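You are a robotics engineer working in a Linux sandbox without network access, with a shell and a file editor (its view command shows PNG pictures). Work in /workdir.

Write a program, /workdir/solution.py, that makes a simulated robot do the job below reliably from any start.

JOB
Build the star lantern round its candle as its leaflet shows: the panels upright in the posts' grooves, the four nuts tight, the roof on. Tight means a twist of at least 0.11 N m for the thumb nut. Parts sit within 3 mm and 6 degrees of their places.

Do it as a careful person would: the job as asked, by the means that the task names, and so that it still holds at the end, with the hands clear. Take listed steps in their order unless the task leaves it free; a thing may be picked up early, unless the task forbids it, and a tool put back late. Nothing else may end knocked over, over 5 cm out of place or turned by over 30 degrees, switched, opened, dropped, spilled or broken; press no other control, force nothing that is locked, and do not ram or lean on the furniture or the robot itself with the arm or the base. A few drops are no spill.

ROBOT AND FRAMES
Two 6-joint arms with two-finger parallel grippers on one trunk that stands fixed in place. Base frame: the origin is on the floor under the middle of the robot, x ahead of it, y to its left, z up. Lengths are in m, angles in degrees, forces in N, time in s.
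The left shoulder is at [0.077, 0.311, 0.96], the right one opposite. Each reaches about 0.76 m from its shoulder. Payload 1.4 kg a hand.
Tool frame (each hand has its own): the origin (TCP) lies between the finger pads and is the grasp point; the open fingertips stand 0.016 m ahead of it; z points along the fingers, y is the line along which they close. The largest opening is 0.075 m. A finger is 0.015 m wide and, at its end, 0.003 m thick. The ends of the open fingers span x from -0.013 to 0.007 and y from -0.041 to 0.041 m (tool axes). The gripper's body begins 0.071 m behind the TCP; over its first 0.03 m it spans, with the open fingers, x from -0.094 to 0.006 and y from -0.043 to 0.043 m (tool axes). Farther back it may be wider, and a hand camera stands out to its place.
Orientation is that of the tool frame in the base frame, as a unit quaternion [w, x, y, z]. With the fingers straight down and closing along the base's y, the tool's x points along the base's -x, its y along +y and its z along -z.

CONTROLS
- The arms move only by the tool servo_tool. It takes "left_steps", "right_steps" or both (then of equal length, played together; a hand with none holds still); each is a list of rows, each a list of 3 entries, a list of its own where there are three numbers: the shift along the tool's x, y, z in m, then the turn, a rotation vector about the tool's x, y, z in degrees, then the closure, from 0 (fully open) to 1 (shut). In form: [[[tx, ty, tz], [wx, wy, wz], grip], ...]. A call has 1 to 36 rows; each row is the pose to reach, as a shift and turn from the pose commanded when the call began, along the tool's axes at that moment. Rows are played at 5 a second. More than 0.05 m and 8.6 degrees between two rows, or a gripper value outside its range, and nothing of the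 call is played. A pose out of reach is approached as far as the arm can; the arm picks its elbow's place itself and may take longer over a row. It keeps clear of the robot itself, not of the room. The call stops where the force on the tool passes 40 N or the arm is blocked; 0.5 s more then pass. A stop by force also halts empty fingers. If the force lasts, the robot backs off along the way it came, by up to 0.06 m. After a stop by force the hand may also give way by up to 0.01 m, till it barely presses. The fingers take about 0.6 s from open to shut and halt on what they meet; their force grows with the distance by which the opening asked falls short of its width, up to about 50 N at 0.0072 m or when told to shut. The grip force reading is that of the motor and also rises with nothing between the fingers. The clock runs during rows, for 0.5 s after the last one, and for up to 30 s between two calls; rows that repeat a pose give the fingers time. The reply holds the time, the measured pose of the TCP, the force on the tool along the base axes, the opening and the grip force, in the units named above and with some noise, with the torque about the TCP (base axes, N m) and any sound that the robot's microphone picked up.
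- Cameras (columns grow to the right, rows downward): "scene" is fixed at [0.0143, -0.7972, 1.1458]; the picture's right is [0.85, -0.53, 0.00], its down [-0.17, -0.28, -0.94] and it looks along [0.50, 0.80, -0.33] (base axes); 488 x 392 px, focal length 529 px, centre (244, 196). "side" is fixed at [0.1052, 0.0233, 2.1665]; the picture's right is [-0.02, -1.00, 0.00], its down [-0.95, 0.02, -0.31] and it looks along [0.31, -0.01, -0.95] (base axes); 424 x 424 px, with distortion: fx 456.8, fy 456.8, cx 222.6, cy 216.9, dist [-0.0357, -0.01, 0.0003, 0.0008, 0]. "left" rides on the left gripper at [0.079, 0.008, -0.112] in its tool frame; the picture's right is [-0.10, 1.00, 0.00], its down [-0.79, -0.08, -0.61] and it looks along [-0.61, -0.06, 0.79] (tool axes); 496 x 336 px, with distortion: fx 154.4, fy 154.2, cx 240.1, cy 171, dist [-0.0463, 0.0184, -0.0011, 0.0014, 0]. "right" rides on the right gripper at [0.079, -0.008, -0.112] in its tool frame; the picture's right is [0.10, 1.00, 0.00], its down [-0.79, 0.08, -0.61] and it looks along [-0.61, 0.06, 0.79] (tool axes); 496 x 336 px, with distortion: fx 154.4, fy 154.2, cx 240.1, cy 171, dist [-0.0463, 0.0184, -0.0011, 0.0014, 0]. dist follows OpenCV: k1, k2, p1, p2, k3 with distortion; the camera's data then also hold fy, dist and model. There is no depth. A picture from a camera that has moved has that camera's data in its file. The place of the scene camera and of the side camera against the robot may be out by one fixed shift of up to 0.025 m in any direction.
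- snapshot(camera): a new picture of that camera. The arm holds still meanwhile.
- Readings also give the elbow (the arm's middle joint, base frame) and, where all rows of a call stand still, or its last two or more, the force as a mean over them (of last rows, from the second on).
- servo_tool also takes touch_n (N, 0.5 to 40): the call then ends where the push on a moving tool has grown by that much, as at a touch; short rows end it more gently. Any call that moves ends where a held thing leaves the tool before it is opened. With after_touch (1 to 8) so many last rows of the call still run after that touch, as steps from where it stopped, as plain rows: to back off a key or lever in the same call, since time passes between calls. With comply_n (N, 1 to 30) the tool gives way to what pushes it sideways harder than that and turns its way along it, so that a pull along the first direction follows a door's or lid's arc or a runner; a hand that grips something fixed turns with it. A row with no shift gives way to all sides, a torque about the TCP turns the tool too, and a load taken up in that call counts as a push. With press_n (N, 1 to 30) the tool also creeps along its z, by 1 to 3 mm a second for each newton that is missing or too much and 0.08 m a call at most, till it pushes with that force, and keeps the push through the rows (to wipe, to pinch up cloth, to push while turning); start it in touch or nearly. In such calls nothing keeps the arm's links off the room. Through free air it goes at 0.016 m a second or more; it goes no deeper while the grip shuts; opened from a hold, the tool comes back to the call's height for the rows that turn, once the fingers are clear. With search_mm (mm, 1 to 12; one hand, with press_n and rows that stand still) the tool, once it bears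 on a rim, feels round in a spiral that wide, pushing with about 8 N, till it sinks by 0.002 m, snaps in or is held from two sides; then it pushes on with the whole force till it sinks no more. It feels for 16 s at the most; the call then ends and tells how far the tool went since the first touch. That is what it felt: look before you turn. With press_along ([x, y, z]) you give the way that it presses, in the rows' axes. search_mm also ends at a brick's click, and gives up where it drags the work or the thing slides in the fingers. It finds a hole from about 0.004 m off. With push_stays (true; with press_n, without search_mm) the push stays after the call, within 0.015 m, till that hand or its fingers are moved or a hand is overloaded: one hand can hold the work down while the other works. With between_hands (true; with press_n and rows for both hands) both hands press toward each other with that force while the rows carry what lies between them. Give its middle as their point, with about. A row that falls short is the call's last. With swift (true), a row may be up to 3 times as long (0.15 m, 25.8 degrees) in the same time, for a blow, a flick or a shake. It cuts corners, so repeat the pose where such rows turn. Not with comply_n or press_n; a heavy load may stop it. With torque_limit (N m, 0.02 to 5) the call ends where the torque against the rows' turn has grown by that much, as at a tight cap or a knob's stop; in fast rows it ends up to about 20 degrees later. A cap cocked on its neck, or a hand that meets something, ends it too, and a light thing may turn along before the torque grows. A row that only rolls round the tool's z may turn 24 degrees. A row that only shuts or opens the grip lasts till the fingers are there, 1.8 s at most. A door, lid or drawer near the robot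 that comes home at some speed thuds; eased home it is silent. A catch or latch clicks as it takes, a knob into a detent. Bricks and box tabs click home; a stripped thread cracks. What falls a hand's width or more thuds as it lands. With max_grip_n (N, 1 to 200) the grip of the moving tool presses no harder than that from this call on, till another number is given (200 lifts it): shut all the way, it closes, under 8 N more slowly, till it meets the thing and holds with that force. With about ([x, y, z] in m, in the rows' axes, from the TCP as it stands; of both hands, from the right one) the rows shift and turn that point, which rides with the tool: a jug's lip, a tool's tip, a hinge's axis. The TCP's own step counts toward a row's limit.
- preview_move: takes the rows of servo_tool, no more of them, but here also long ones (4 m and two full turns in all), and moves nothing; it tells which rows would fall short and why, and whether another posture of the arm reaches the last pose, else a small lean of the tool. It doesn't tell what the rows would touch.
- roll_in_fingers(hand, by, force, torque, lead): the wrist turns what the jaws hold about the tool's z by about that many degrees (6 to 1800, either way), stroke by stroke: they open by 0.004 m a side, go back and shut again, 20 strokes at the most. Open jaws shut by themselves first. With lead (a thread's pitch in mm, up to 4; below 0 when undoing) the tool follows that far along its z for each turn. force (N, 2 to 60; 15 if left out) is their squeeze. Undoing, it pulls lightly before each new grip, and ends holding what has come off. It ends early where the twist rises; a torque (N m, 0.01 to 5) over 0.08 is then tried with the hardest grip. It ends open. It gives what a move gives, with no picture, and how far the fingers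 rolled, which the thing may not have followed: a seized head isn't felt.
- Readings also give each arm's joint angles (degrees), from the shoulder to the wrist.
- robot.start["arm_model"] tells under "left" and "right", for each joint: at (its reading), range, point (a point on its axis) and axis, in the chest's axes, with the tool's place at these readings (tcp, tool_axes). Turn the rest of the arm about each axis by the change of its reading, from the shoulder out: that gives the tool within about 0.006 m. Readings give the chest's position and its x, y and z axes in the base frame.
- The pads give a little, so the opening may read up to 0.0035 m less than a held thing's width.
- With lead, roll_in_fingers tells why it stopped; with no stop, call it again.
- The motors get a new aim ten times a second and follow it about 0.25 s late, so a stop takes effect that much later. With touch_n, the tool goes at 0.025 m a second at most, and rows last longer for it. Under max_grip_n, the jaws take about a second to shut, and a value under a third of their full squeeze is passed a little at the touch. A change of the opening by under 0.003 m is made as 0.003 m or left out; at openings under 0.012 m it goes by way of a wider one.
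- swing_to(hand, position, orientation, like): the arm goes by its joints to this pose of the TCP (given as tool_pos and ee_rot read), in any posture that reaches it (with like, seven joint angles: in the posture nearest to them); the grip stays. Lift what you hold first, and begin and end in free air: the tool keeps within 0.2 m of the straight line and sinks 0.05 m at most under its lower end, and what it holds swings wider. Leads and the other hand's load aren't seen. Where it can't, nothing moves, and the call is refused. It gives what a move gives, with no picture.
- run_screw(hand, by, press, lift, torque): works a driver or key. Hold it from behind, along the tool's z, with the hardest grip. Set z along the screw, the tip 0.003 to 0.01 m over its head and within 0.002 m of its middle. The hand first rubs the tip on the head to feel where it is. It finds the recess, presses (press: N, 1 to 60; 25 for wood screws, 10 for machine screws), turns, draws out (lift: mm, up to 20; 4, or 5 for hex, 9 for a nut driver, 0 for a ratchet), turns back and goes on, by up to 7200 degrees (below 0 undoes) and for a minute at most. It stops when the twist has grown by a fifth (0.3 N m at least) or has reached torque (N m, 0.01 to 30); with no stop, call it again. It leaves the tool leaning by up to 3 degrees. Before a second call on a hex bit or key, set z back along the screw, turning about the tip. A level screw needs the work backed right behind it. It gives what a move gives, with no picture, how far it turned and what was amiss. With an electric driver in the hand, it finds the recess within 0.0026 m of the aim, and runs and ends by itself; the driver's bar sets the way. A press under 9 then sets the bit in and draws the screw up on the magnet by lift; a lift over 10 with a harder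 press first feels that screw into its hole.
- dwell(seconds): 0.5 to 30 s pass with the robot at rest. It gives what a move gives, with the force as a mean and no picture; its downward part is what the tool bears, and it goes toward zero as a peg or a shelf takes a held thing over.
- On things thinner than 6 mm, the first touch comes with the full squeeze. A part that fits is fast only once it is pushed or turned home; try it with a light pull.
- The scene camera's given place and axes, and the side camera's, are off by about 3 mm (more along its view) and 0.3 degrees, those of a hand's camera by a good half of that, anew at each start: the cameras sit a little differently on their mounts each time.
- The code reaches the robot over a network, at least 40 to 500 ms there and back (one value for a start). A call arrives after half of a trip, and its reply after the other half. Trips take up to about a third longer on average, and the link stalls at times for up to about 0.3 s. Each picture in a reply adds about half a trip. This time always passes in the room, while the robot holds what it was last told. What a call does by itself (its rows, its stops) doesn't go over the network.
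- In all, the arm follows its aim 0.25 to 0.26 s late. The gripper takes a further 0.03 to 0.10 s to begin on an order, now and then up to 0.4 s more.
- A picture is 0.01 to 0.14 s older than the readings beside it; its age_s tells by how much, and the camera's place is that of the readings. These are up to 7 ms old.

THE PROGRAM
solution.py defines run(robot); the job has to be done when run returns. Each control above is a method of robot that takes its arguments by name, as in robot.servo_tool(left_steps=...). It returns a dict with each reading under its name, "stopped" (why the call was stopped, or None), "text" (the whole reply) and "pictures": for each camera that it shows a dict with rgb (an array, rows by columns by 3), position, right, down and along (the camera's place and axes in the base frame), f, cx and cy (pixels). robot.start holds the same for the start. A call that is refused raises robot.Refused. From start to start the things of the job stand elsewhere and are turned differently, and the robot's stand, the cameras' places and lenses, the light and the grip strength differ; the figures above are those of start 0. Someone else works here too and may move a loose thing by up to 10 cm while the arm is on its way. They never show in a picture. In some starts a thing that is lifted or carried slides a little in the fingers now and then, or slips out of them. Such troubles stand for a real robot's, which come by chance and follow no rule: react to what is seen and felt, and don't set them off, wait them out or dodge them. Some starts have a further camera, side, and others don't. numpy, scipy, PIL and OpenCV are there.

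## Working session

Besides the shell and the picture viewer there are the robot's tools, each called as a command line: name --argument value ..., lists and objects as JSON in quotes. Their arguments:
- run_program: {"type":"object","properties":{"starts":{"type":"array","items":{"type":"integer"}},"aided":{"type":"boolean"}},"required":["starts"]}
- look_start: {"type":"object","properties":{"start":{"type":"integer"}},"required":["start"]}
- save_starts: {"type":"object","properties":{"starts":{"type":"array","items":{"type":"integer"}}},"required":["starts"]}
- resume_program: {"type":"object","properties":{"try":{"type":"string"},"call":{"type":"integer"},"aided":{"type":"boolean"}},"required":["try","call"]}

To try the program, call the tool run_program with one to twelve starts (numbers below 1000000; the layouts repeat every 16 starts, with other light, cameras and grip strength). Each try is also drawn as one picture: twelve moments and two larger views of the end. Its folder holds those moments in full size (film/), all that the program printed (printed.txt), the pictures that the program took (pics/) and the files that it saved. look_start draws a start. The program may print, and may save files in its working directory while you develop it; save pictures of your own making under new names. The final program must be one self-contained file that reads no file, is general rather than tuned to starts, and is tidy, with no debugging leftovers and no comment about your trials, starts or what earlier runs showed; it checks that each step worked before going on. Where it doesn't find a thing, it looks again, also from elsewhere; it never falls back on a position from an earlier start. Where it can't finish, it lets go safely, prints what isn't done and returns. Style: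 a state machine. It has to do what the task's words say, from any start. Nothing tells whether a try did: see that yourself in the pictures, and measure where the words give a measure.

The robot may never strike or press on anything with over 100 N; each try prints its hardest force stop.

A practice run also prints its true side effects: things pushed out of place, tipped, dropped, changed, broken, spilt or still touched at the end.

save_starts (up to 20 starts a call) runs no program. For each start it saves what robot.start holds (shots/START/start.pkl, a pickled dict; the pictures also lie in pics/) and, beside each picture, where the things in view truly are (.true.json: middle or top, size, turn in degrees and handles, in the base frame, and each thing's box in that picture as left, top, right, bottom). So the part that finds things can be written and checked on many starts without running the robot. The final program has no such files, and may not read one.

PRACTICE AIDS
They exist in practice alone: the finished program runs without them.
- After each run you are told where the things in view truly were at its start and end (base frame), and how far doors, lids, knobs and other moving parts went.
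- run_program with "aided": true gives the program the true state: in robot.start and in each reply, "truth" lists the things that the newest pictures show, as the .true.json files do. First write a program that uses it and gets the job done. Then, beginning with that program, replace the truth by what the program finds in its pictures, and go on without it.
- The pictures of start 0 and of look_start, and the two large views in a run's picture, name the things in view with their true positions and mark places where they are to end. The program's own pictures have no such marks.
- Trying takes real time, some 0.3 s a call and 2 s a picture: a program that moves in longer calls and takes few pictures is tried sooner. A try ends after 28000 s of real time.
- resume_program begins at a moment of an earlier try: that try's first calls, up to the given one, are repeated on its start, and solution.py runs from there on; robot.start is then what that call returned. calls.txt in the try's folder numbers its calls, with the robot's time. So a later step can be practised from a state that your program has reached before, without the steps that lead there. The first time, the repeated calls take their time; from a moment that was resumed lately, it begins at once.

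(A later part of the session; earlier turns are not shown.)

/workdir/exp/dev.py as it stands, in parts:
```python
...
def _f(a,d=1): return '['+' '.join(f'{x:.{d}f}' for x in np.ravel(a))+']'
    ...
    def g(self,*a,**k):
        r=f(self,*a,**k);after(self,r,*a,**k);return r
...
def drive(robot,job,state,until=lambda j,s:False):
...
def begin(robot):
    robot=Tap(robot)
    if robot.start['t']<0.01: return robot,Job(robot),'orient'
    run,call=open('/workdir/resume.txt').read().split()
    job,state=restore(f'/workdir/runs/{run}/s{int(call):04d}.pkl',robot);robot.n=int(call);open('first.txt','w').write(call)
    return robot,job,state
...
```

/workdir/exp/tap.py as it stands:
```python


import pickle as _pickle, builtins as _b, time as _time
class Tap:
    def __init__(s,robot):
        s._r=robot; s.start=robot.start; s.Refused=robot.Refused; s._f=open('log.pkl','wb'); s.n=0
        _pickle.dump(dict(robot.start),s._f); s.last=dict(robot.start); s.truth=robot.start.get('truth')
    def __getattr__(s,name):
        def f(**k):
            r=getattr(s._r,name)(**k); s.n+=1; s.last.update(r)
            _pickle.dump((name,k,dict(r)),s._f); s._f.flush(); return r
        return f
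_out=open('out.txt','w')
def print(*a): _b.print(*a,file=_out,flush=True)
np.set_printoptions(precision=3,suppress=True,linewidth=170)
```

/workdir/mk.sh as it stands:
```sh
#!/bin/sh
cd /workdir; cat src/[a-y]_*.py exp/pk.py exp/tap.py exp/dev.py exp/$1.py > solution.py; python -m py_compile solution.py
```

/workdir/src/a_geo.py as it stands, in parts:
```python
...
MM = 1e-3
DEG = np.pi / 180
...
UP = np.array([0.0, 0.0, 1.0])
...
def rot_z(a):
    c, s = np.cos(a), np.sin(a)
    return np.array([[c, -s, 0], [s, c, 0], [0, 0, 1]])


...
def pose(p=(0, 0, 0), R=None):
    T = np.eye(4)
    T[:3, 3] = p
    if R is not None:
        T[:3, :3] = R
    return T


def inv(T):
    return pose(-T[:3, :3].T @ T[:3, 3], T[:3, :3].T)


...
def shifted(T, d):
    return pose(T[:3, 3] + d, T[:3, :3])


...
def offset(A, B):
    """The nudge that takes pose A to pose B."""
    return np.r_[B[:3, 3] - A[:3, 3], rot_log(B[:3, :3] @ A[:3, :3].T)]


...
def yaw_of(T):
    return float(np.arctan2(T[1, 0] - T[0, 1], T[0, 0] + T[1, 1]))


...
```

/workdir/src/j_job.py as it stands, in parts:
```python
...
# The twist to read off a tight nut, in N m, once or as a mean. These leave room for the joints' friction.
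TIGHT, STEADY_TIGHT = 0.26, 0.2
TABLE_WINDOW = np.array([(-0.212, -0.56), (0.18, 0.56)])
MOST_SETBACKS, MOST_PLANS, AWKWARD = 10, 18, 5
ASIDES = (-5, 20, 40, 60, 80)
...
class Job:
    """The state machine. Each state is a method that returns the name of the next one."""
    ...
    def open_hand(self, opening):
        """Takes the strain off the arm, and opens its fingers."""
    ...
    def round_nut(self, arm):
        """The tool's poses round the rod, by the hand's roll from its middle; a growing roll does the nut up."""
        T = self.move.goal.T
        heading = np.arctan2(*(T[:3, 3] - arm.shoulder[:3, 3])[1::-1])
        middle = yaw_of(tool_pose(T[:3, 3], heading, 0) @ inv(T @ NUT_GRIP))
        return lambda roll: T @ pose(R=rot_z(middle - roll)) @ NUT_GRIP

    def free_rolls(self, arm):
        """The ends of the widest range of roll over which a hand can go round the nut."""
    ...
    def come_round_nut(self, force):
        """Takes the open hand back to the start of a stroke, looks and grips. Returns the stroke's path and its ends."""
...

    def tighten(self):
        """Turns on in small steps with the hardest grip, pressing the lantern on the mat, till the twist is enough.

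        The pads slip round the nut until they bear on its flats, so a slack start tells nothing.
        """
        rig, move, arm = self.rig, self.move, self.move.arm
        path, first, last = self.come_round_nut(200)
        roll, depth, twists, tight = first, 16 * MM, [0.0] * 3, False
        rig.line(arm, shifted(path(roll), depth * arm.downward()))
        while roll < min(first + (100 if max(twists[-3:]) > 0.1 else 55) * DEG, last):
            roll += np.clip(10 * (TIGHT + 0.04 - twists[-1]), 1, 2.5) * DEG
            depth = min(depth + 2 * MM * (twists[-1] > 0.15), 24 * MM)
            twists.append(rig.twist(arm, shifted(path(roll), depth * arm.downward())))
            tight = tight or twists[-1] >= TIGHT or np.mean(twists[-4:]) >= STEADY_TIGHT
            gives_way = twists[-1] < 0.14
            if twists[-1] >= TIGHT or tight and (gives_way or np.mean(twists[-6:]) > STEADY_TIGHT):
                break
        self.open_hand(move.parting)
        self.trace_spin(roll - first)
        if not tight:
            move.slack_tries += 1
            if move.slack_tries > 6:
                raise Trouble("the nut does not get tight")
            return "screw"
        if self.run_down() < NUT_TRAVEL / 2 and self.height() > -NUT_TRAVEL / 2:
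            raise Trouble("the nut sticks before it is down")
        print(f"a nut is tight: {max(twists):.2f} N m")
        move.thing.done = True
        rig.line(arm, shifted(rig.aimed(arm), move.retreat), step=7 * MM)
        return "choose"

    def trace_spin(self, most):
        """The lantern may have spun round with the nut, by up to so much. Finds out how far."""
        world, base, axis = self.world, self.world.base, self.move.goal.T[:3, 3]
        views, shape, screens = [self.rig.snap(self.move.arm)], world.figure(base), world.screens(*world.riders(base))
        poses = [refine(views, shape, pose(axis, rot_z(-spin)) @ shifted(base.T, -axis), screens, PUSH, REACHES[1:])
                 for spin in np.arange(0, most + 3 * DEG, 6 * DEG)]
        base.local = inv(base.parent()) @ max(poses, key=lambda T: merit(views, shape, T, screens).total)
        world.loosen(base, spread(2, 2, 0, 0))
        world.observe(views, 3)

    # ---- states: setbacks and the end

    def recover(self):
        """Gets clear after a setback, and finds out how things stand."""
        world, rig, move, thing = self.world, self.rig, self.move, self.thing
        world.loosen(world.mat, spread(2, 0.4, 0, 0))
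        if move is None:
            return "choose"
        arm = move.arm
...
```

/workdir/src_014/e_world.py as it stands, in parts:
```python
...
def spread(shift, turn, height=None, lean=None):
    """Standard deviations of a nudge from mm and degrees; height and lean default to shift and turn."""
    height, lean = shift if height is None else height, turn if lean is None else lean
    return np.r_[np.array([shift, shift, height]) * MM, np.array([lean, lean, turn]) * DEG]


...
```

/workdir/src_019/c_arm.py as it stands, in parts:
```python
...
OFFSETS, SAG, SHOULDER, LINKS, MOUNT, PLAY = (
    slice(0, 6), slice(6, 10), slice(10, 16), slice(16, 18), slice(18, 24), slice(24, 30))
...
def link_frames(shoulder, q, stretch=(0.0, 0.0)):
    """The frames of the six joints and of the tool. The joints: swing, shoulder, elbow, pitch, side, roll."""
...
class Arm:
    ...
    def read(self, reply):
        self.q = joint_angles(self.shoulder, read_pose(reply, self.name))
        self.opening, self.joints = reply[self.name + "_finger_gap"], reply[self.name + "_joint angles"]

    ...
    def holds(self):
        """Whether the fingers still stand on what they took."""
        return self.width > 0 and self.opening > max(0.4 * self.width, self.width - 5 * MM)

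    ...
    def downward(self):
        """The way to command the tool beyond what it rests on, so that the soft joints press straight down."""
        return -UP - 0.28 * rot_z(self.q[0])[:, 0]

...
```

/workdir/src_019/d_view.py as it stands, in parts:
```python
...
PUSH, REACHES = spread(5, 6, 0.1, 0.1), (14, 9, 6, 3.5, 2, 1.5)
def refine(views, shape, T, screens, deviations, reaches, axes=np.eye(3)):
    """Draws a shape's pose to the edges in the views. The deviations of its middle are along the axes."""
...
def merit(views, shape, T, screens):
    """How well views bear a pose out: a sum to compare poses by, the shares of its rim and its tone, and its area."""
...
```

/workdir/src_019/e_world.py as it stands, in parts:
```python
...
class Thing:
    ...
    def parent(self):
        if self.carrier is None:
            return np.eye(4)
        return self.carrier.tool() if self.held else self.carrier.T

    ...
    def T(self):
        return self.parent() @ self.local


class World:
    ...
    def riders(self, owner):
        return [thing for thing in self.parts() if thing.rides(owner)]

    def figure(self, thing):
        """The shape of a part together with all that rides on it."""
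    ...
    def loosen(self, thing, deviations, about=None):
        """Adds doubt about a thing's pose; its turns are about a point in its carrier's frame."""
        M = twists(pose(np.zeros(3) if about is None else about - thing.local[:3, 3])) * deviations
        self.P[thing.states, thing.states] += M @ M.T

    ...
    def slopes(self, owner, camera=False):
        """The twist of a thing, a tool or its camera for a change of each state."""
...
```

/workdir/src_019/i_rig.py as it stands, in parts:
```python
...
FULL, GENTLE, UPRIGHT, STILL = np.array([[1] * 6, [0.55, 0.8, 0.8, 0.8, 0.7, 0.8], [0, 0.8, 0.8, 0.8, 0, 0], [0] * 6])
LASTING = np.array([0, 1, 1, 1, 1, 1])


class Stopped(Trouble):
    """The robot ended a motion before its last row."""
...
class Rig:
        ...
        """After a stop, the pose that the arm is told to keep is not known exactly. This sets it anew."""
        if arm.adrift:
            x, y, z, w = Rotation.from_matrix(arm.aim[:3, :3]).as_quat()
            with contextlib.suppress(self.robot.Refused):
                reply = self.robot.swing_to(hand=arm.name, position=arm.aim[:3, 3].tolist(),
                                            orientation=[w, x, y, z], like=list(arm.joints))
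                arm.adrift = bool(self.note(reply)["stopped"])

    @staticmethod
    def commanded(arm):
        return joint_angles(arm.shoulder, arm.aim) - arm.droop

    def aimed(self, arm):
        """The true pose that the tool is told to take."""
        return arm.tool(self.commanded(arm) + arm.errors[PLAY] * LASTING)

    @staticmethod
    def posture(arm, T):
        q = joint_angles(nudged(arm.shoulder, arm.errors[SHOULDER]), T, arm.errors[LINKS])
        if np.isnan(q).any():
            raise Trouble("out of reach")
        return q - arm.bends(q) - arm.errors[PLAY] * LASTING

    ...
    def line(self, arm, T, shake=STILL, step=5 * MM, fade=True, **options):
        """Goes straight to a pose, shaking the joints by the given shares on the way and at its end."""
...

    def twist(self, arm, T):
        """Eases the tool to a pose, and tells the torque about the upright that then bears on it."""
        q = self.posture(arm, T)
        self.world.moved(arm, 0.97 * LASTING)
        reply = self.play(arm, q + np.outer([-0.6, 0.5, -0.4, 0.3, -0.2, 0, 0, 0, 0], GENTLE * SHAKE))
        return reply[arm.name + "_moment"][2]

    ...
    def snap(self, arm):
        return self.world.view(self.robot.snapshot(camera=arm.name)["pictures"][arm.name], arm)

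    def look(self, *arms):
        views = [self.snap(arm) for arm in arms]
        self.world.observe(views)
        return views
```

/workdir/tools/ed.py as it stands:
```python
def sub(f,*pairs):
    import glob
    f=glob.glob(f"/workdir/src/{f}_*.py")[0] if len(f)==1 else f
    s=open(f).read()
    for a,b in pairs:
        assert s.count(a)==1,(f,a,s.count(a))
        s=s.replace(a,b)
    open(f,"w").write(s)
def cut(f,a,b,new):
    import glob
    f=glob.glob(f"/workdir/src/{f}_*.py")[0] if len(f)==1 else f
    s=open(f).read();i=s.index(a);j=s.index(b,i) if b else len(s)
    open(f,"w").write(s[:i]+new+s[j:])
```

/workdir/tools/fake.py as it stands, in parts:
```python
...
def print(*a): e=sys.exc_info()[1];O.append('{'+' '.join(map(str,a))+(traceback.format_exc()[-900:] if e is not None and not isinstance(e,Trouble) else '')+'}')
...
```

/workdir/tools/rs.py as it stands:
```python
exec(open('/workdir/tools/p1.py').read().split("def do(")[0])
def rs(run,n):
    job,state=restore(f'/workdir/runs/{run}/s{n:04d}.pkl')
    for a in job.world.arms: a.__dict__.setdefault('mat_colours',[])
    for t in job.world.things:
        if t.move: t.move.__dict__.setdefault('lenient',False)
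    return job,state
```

```bash
cd /workdir; export OMP_NUM_THREADS=1 OPENBLAS_NUM_THREADS=1; cat > /tmp/e.py <<'E'
exec(open('/workdir/tools/ed.py').read())
sub('i',('''LASTING = np.array([0, 1, 1, 1, 1, 1])
''','''LASTING = np.array([0, 1, 1, 1, 1, 1])
# How far each joint gives way to one N m.
SOFTNESS = np.array([0.7, 0.75, 0.75, 1.5, 5.0, 6.5]) * DEG
'''),('''    def twist(self, arm, T):
''','''    @staticmethod
    def bear(arm, point, force, torque):
        """From the next move on, the joints are sent so far on that the tool presses down over a point and twists."""
        arm.droop = SOFTNESS * (np.r_[-force * UP, np.cross(force * UP, point) - torque * UP] @ arm.slopes()[:, OFFSETS])

    def twist(self, arm, T):
'''))
cut('j','    def tighten(self):','        if not tight:\n','''    def tighten(self):
        """Turns on in small steps with the hardest grip, till the twist is enough or the lantern spins along.

        The pads slip round the nut until they bear on its flats, so a slack start tells nothing.
        The hand presses the lantern on the mat, towards its middle, so that all of its foot holds.
        """
        world, rig, move, arm = self.world, self.rig, self.move, self.move.arm
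        path, first, last = self.come_round_nut(200)
        point = (INWARD * world.base.T + (1 - INWARD) * move.goal.T)[:3, 3]
        roll, more, twists, tight = first - 2 * DEG, move.slack_tries, [0.0] * 3, False
        rig.bear(arm, point, 7 + more, STEADY_TIGHT)
        rig.line(arm, shifted(path(roll), -3 * MM * UP))
        while roll < min(first + (100 if max(twists[-3:]) > 0.1 else 55) * DEG, last):
            roll += np.clip(10 * (TIGHT + 0.04 - twists[-1]), 1, 2.5) * DEG
            more = min(more + (twists[-1] > 0.15), move.slack_tries + 3)
            rig.bear(arm, point, 7 + more, STEADY_TIGHT)
            twists.append(rig.twist(arm, shifted(path(roll), -3 * MM * UP)))
            tight = tight or twists[-1] >= TIGHT or np.mean(twists[-4:]) >= STEADY_TIGHT
            gives_way = twists[-1] < 0.14
            if twists[-1] >= TIGHT or tight and (gives_way or np.mean(twists[-6:]) > STEADY_TIGHT):
                break
            if len(twists) % 5 == 0 and yaw_of(world.base.T @ inv(self.spun_base())) > MOST_SPIN:
                break
        self.open_hand(move.parting)
        world.base.local = inv(world.base.parent()) @ self.spun_base()
        world.loosen(world.base, spread(2, 2, 0, 0))
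        rig.look(arm)
''')
cut('j','    def trace_spin(self, most):','    # ---- states: setbacks','''    def spun_base(self):
        """Looks, and gives the pose of the base, which may have spun round with the nut."""
        world, base, axis = self.world, self.world.base, self.move.goal.T[:3, 3]
        views, shape, screens = [self.rig.snap(self.move.arm)], world.figure(base), world.screens(*world.riders(base))
        poses = [refine(views, shape, pose(axis, rot_z(-spin)) @ shifted(base.T, -axis), screens, PUSH, REACHES[1:])
                 for spin in np.arange(0, 31, 6) * DEG]
        return max(poses, key=lambda T: merit(views, shape, T, screens).total)

''')
sub('j',('''TIGHT, STEADY_TIGHT = 0.26, 0.2
''','''TIGHT, STEADY_TIGHT = 0.26, 0.2
INWARD, MOST_SPIN = 0.45, 7 * DEG
'''))
E
python /tmp/e.py; diff -r src src_019 | grep -c '^[<>]'; grep -n "def observe" -A40 src/e_world.py | head -70; grep -n "def figure" -A14 src/e_world.py; grep -n "def yaw_of" -A4 src/a_geo.py
```

```text
40
210:    def observe(self, views, widest=40, learned=0):
211-        """Updates the filter by the things' edges in hand cameras' pictures, from coarse to fine.
212-
213-        The states may have been drawn to the same pictures before, by so much as learned.
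214-        """
215-        total, slopes, reaches = np.zeros(len(self.P)) + learned, {}, {}
216-        for view in views:
217-            self.place_view(view)
218-            eye = self.slopes(view.arm, camera=True)
219-            for thing in [self.mat] + self.parts():
220-                slopes[view, thing] = self.slopes(thing) - eye
221-                reaches[view, thing] = np.clip(2.5 * self.blur(view, thing, slopes[view, thing]), 3, widest)
222-        while reaches:
223-            found = [(Outline(view, thing.shape, thing.T, view.screens + self.screens(thing), reach),
224-                      slopes[view, thing], reach) for (view, thing), reach in reaches.items()]
225-            step = np.zeros(len(total))
226-            for ease in (2.5, 1.5, 1.0):
227-                information, pull = np.zeros(self.P.shape), np.zeros(len(total))
228-                for outline, J, reach in found:
229-                    if len(outline):
230-                        A, b = outline.evidence(J @ step, ease * (0.25 + 0.2 * reach))
231-                        information, pull = information + J.T @ A @ J, pull + J.T @ b
232-                P = np.linalg.solve(np.eye(len(total)) + self.P @ information, self.P)
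233-                step = P @ (pull + information @ total) - total
234-            total += step
235-            self.shift_states(step)
236-            for view in views:
237-                self.place_view(view)
238-            if max(reaches.values()) <= 1.5:
239-                self.P = (P + P.T) / 2
240-                break
241-            reaches = {key: max(reach * 0.65, 1.5) for key, reach in reaches.items()}
242-
243-    def follow(self, thing, views, deviations):
244-        """Goes after a part that may have shifted on its carrier, with all that rides on it. Returns its merit."""
245-        shape, screens, axes = self.figure(thing), self.screens(*self.riders(thing)), thing.parent()[:3, :3]
246-        T = refine(views, shape, thing.T, screens, deviations, REACHES, axes)
247-        here, there = (merit(views, shape, each, screens) for each in (thing.T, T))
248-        if thing is self.base and not thing.held and max(here.edges, there.edges) < 0.28:
249-            T = hunt(views, shape, thing.T, screens, 0.048)
250-            there = merit(views, shape, T, screens)
64:    def figure(self, thing):
65-        """The shape of a part together with all that rides on it."""
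66-        riders, shape = self.riders(thing), Shape()
67-        if len(riders) < 2:
68-            return thing.shape
69-        for rider in riders:
70-            shape.include(rider.shape, inv(thing.T) @ rider.T)
71-        return shape.close(40, 1200)
72-
73-    def other(self, arm):
74-        return self.arms[arm is self.arms[0]]
75-
76-    def forget(self, states, deviations):
77-        self.P[states, :] = self.P[:, states] = 0
78-        self.P[states, states] = np.diag(np.square(deviations))
97:def yaw_of(T):
98-    return float(np.arctan2(T[1, 0] - T[0, 1], T[0, 0] + T[1, 1]))
99-
100-
101-def tilt_of(T):
```

```bash
cd /workdir; export OMP_NUM_THREADS=1 OPENBLAS_NUM_THREADS=1; cat > /tmp/e.py <<'E'
exec(open('/workdir/tools/ed.py').read())
sub('j',('inv(self.spun_base()))','inv(self.spun_base(roll - first)))'),('@ self.spun_base()\n','@ self.spun_base(roll - first)\n'),
 ('def spun_base(self):','def spun_base(self, most):'),('which may have spun round with the nut."""','which may have spun round with the nut by up to so much."""'),
 ('np.arange(0, 31, 6) * DEG]','np.arange(0, most + 5 * DEG, 6 * DEG)]'))
E
python /tmp/e.py
cat > exp/r5.py <<'E'
_seats=seats;TARGET=[None]
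def _corner(world):
    want={'FL':(-1,1),'FR':(-1,-1),'BL':(1,1),'BR':(1,-1)}[TARGET[0]]
    return max(range(4),key=lambda k:(world.base.T[:3,:3]@rot_z(k*np.pi/2)@[-1,-1,0])[:2]@want)
def seats(world,kind):
    L=_seats(world,kind)
    if kind in('post','nut'):
        k=_corner(world);L=[g for g in L if g.seat in((k,(k+2)%4) if kind=='post' else (k,))]
    return L
def _tb_(R):
    L=[x for x in R.last.get('truth') or [] if x['name']=='lantern base']
    return f'{_f(np.array(L[0]["centre"])*1e3,0)} yaw{L[0]["yaw"]} tilt{L[0]["tilt"]}' if L else '?'
_sb=Job.spun_base
def _spun(job,most):
    t=_time.process_time();T=_sb(job,most);d=offset(job.world.base.T,T)*_sc
    print(f'     spun#{job.rig.robot.n} most{np.degrees(most):.0f} spin{np.degrees(yaw_of(job.world.base.T@inv(T))):.1f} d{_f(d)} cpu{_time.process_time()-t:.1f} T{_tb_(job.rig.robot)}');return T
Job.spun_base=_spun
def _old(self):
    rig,move,arm,world=self.rig,self.move,self.move.arm,self.world
    path,first,last=self.come_round_nut(200)
    roll,depth,twists,tight=first,16*MM,[0.0]*3,False
    rig.line(arm,shifted(path(roll),depth*arm.downward()))
    while roll<min(first+(100 if max(twists[-3:])>0.1 else 55)*DEG,last):
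        roll+=np.clip(10*(TIGHT+0.04-twists[-1]),1,2.5)*DEG
        depth=min(depth+2*MM*(twists[-1]>0.15),24*MM)
        twists.append(rig.twist(arm,shifted(path(roll),depth*arm.downward())))
        tight=tight or twists[-1]>=TIGHT or np.mean(twists[-4:])>=STEADY_TIGHT
        if twists[-1]>=TIGHT or tight and (twists[-1]<.14 or np.mean(twists[-6:])>STEADY_TIGHT): break
        if len(twists)%5==0 and yaw_of(world.base.T@inv(self.spun_base(roll-first)))>MOST_SPIN: break
    self.open_hand(move.parting)
    world.base.local=inv(world.base.parent())@self.spun_base(roll-first);world.loosen(world.base,spread(2,2,0,0));rig.look(arm)
    return 'choose' if tight else 'screw'
_new=Job.tighten
_crn=Job.come_round_nut
def _crn2(job,force):
    r=_crn(job,force)
    if force>100: print(f'   START T{_tb_(job.rig.robot)} nut-c{_f((job.move.goal.T-job.world.base.T)[:2,3]*1e3,0)} first{np.degrees(r[1]):.0f}')
    return r
Job.come_round_nut=_crn2
def _tighten(job):
    global INWARD
    mode=job.modes[0];print('   MODE',mode)
    if mode!='old': INWARD=mode
    r=(_old if mode=='old' else _new)(job);print('   RESULT',mode,r,_tb_(job.rig.robot))
    if r=='screw' and not job.once: return r
    job.once=True;job.modes.pop(0);job.move.slack_tries=0
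    if job.modes: job.thing.done=False;return 'tighten'
    return 'finish'
Job.tighten=_tighten
PLANS=dict(zip((208,210,211,212,213,214,215,217,220,221,222,223),('FL','FR','FL','BL','FL','FR','FL','BR','FL','FR','FL','FR')))
def run(robot):
    robot,job,state=begin(robot);TARGET[0]=PLANS[_START];t0=_time.time();job.once=False
    job.modes=[.45,'old',.15,.8,.45] if _START%2 else [.45,.8,.15,'old',.45];print(_START,TARGET,job.modes)
    def until(j,s):
        if s=='choose':
            def skip(k,keep):
                L=[t for t in j.world.things if t.kind==k]
                if sum(t.done and t.seat is not None for t in L)>=keep:
                    for t in L: t.done=True
            for k in('cup','candle','panel','roof'): skip(k,0)
            skip('post',2)
        return _time.time()-t0>4200 and s in('choose','recover','tighten','screw')
    drive(robot,job,state,until)
E
./mk.sh r5; cat tools/fake.py | head -60; sed -n '/def work_spot/,/^def /p' src/h_plan.py
```

```text
# fake.py faultrate layouts... : kinematic dry run of the state machine, perception stubbed
exec(open('/workdir/tools/p1.py').read().split("def do(")[0])
import traceback,builtins,resource
V=int(os.environ.get('V',0));O=[]
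def print(*a): e=sys.exc_info()[1];O.append('{'+' '.join(map(str,a))+(traceback.format_exc()[-900:] if e is not None and not isinstance(e,Trouble) else '')+'}')
class Refused(Exception): pass
class Fake:
    Refused=Refused
    def __init__(s,st,rate,seed):
        s.start=st;s.r=dict(st);s.aim={h:read_pose(st,h) for h in HANDS};s.t=0;s.rate=rate;s.rng=np.random.default_rng(seed);s.empty=False;s.n=0;s.lies={}
    def reply(s,stop=None):
        r=dict(s.r);r['stopped']=stop
        for h in HANDS:
            x,y,z,w=Rotation.from_matrix(s.aim[h][:3,:3]).as_quat();r[h+'_tool_pos']=s.aim[h][:3,3];r[h+'_ee_rot']=[w,x,y,z]
        return r
    def swing_to(s,hand,position,orientation,like):
        assert len(like)==7;json.dumps([position,orientation,like]);w,x,y,z=orientation;s.aim[hand]=pose(position,Rotation.from_quat([x,y,z,w]).as_matrix());return s.reply()
    def roll_in_fingers(s,hand,**k): s.r[hand+'_finger_gap']=.025;r=s.reply();r['text']='';return r
    def dwell(s,**k): return s.reply()
    def snapshot(s,camera): s.t+=.7;s.n+=1;return {'pictures':{camera:None}}
    def servo_tool(s,swift=False,**k):
        h=[h for h in HANDS if h+'_steps' in k][0];rows=k[h+'_steps'];json.dumps(k);assert 0<len(rows)<=36;s.t+=.2*len(rows)+.7;s.n+=1
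        P=[np.eye(4)]+[pose(r[0],rot_exp(np.array(r[1])*DEG)) for r in rows];m=3 if swift else 1
        for a,b in zip(P,P[1:]):
            d=offset(a,b);assert norm(d[:3])<.05*m and norm(d[3:])<8.6*DEG*m,('row too long',d)
        arm=s.job.world.arms[HANDS.index(h)];q=joint_angles(arm.shoulder,s.aim[h]@np.array(P))
        if not((q>LIMITS[:,0]-2*DEG)&(q<LIMITS[:,1]+2*DEG)).all(): O.append('{LIMIT}')
        s.aim[h]=s.aim[h]@P[-1];g=rows[-1][2];assert 0<=g<=1;mv=s.job.move;key=h+'_finger_gap'
        if g<1: s.r[key]=.075*(1-g)
        elif 'max_grip_n' in k: s.r[key]=mv.width-.0005
        elif not arm.width: s.r[key]=0
        if mv: s.r[h+'_moment']=[0,0,.3*(mv.turned*LEAD>=NUT_TRAVEL)]
        if 'torque_limit' in k and mv.turned*LEAD>=NUT_TRAVEL: return s.reply('torque')
        if s.rng.random()<s.rate and s.state not in('survey','finish'):
            t=s.job.thing
            if arm.width and t.held and t.kind!='base' and s.rng.random()<.7:
                s.r[key]=0;O.append('SLIP');w=s.job.world;rest=RESTS[t.kind][s.rng.integers(t.kind=='panel',len(RESTS[t.kind]))][0]
                for _ in range(999):
                    T=w.dropped(t.kind,rot_z(s.rng.uniform(0,6.3))@rest,np.clip(apply(inv(w.mat.T),t.middle)[:2]+s.rng.normal(0,.07,2),(-.16,-.36),(.08,.36)))
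                    if T[2,3]<.05 and Space(w,arm,alone=True).gaps([(t.shape,w.mat.T@shifted(T,UP*.006))],.005).min()>.004 and w.ground(apply(T,t.shape.tips)).max()<=0: break
                s.lies[t]=T;O.append(f'tilt{np.degrees(tilt_of(T)):.0f}')
                return s.reply('slip')
            O.append('STOP');return s.reply('stop')
        return s.reply()
class FV:
    def __init__(s,arm): s.eye=(arm.tool()@arm.eye())[:3,3];s.arm=arm
World.view=lambda w,p,arm:FV(arm)
def observe(w,views,widest=40):
    pass
def _rg(w,post,views): post.votes=np.array([9.,9,0,0]);return False
refine=lambda v,s,T,*a:T;World.read_star=lambda *a:None;World.observe=observe;World.follow=lambda *a:Merit(50,.5,.8,500);World.read_grooves=_rg
def merit(views,shape,T,screens): return Merit(0,0,0,500) if R.job.thing in R.lies else Merit(100-T[2,3]*10,.5,.8,500)
def find(f,things,low,high,needed):
    t=things[0];T=R.lies.pop(t,t.last_seen)
    if T is not None: f.world.put(t,f.mat@T,FLAT)
Finder.find=find
rate=float(sys.argv[1])
for s in map(int,sys.argv[2:]):
    t0=time.time();O.clear();st=pickle.load(open(f'/workdir/shots/{s%16}/start.pkl','rb'));R=Fake(st,rate,s);job=R.job=Job(R);w=job.world=job.rig.world=world_of(s%16)
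    for a in w.arms: a.aim=R.aim[a.name]=link_frames(a.shoulder,a.q)[-1];a.mount=inv(read_pose(st,a.name))@camera_pose(st['pictures'][a.name])
def work_spot(world):
    """A better place for the base, if there is one, and the small parts that lie in the way there."""
    others = footprints(world, world.base)

    def rate(spots, R):
        left, right = spans(world, spots)
        cost = ((left - 0.375) / np.where(left > 0.375, 0.028, 0.05)) ** 2 + (np.maximum(right - 0.47, 0) / 0.045) ** 2
        rods = np.c_[rect(ROD, ROD), np.zeros(4)] * MM @ R.T
        farthest = np.max([np.min(spans(world, spots + rod), axis=0) for rod in rods], axis=0)
        cost += (np.maximum(farthest - 0.443, 0) / 0.006) ** 2
        cost[(np.abs(spots[:, :2]) + 0.06 * np.abs(R[0]).sum() > np.array(MAT_HALF) * MM + 3 * MM).any(1)] = np.inf
        fair, blocked = np.nonzero(cost < 20)[0], []
        cost[cost >= 20] = np.inf
        for thing, points in others + [(None, STANDS.wire[::3, :2])]:
            gap = np.ones(len(spots))
            gap[fair] = np.abs((points - spots[fair, None, :2]) @ R[:2, :2]).max(2).min(1) - 0.06
            if thing and thing.known and thing.kind in LEANS:
                cost += np.where(gap < 0.025, 2, np.maximum(1 - gap / 0.05, 0) * 2)
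                blocked.append((thing, gap < 0.025))
            else:
                cost += np.where(gap < 0.015, 100, np.maximum(1 - gap / 0.07, 0) ** 2 * 8)
        k = cost.argmin()
        return Goal(world.mat, pose(spots[k], R), cost[k]), [thing for thing, near in blocked if near[k]]

    here = rate(world.base.local[None, :3, 3], world.base.local[:3, :3])[0]
    best = min((rate(spot_grid(6), rot_z(yaw * DEG)) for yaw in range(-45, 45, 15)), key=lambda entry: entry[0].cost)
    arrived = world.base.plans and norm((best[0].T - here.T)[:2, 3]) < 0.015
    return best if best[0].cost + 2.5 + 8 * world.base.plans < here.cost and not arrived else (None, [])


def rests(world, thing, rest, site, arm):
```

```bash
cd /workdir; export OMP_NUM_THREADS=1 OPENBLAS_NUM_THREADS=1; grep -n "def strain" -A10 src/*.py; cat > /tmp/c.py <<'E'
exec(open('/workdir/tools/rs.py').read())
Q=[]
for d in sorted(glob.glob('/workdir/runs/018_*')):
    run=os.path.basename(d)
    for l in open(d+'/out.txt'):
        if l.startswith('#') and ' tighten nut' in l:
            n0=int(l.split()[0][1:]);job,_=rs(run,n0);w=job.world;move=job.move;arm=move.arm
            first,last=job.free_rolls(arm);path=job.round_nut(arm);point=(INWARD*w.base.T+(1-INWARD)*move.goal.T)[:3,3]
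            o=[]
            for roll in (first-2*DEG,first+50*DEG,min(first+100*DEG,last)):
                q=job.rig.posture(arm,shifted(path(roll),-3*MM*UP));arm.q=q;job.rig.bear(arm,point,12,.2);Q.append(np.r_[q+arm.droop,arm.droop]/DEG)
                o.append(offset(link_frames(arm.shoulder,q)[-1],link_frames(arm.shoulder,q+arm.droop)[-1])*[1e3,1e3,1e3,57,57,57])
            if run[-2:] in('80','93'): print(run,arm.name,((move.goal.T-w.base.T)[:2,3]*1e3).round(),Q[-3].round(1),o[0].round(1),o[2].round(1))
Q=np.array(Q);print(Q.min(0).round(1));print(Q.max(0).round(1))
E
python /tmp/c.py; python tools/fake.py 0 10 | tail -3 | cut -c1-600
```

```text
src/g_space.py:91:def strain(q):
src/g_space.py-92-    """A cost for postures near a joint's limit, or far from plain."""
src/g_space.py-93-    room = np.minimum(q - LIMITS[:, 0], LIMITS[:, 1] - q) / DEG
src/g_space.py-94-    stretched = np.maximum(8 - room[..., 2], 0)
src/g_space.py-95-    return (np.maximum(1 - room / [10, 10, 22, 10, 25, 12], 0) ** 2).sum(-1) * 3 + (q[..., 4] / 0.8) ** 2 + stretched
src/g_space.py-96-
src/g_space.py-97-
src/g_space.py-98-def viewpoints(world, arm, points, before=(), busy=(), distance=0.17):
src/g_space.py-99-    """Postures that show the points from near by, and from another side than before; best first.
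src/g_space.py-100-
src/g_space.py-101-    The posed shapes in busy are where the other arm is going to be.
018_start80 left [-44. -40.] [ -29.    27.3  102.5   56.7   -1.5 -105.6   -0.2    3.3    2.3    0.3   -1.     1.3] [-18.5  12.  -29.3   3.6   4.7  -1.5] [-13.    4.5 -26.3   1.4   4.4  -1.4]
018_start80 left [46. 37.] [ -14.5   37.5   87.1   61.4   -4.5 -106.4   -0.2    3.5    2.1   -0.1   -3.8    1.3] [-16.2  14.  -34.9   4.9   4.4  -1.7] [ -8.4   7.9 -31.1   2.9   3.4  -1.5]
018_start80 left [ 34. -48.] [ -26.    43.1   78.    64.8   -2.2 -106.6   -0.2    3.6    2.1   -0.2   -1.7    1.3] [-14.8  11.  -36.4   3.9   4.2  -1.6] [ -8.3   3.4 -33.5   1.7   3.7  -1.5]
018_start80 left [-34.  49.] [ -16.4   19.8  113.    54.    -4.1 -111.3   -0.2    3.1    2.4    0.6   -3.5    1.3] [-20.6  15.3 -28.    4.9   4.9  -1.7] [-12.8   9.7 -23.6   3.    3.8  -1.5]
018_start93 left [-42. -42.] [ -43.6   28.1  100.6   54.6   -1.8 -106.5   -0.2    3.3    2.3    0.3   -0.8    1.3] [-14.8  15.4 -31.    4.6   3.7  -1.5] [-10.6   7.1 -28.    2.5   3.6  -1.5]
018_start93 left [-40.  44.] [ -32.7   16.6  116.4   50.9   -3.8 -105.4   -0.2    3.     2.4    0.7   -2.9    1.3] [-16.5  19.2 -27.5   5.7   3.6  -1.5] [-10.8  11.7 -23.1   3.6   3.2  -1.5]
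018_start93 right [  9. -59.] [  51.3   27.2  102.1   54.2   -3.7 -111.1   -0.1    3.4    2.4    0.6   -1.2    1.3] [-16.8 -17.  -32.6  -4.3   5.   -1.4] [ -8.9 -12.1 -28.7  -4.1   2.9  -1.4]
018_start93 left [ 56. -22.] [ -36.4   44.9   74.5   63.9   -3.9 -107.6   -0.2    3.7    2.1   -0.2   -2.8    1.3] [-10.6  15.9 -39.4   5.6   2.9  -1.5] [ -4.4   8.4 -35.9   3.8   2.3  -1.4]
[ -50.2   16.6   40.7   50.9   -6.3 -111.3   -0.2    3.     1.6   -1.2   -3.9    1.3]
[ 51.3  63.3 116.4  79.2   2.5  -7.1  -0.1   3.8   2.5   0.8   1.2   1.3]
10 cup~L(0/0)c1 cand~L(0/0)c1 base~L(10/10)c0 @409,128,1 cup0L(18/18)c1 cand0L(6/6)c1 post0L(0/0)c1 post3L(0/0)c1 post~L(18/18)c2 post1L(6/6)c1 post2L(18/18)c1 pane0L(0/0)c0 pane3L(0/0)c0 pane2L(13/12)c3s6 pane1L(30/30)c6E35 fram0R(18/18)c2 nut1L(0/0)c1 <l228> {a nut is tight: 0.30 N m} nut0L(12/12)c1 <l228> {a nut is tight: 0.30 N m} nut2R(24/24)c3 <l228> {a nut is tight: 0.30 N m} nut3R(36/36)c4 <l228> {a nut is tight: 0.30 N m} roof0R(30/30)c2 {the lantern is built} | t=2116 n=964 cpu=37 mem=222
```

```bash
cd /workdir; ./mk.sh r5
```

```text
(no output)
```

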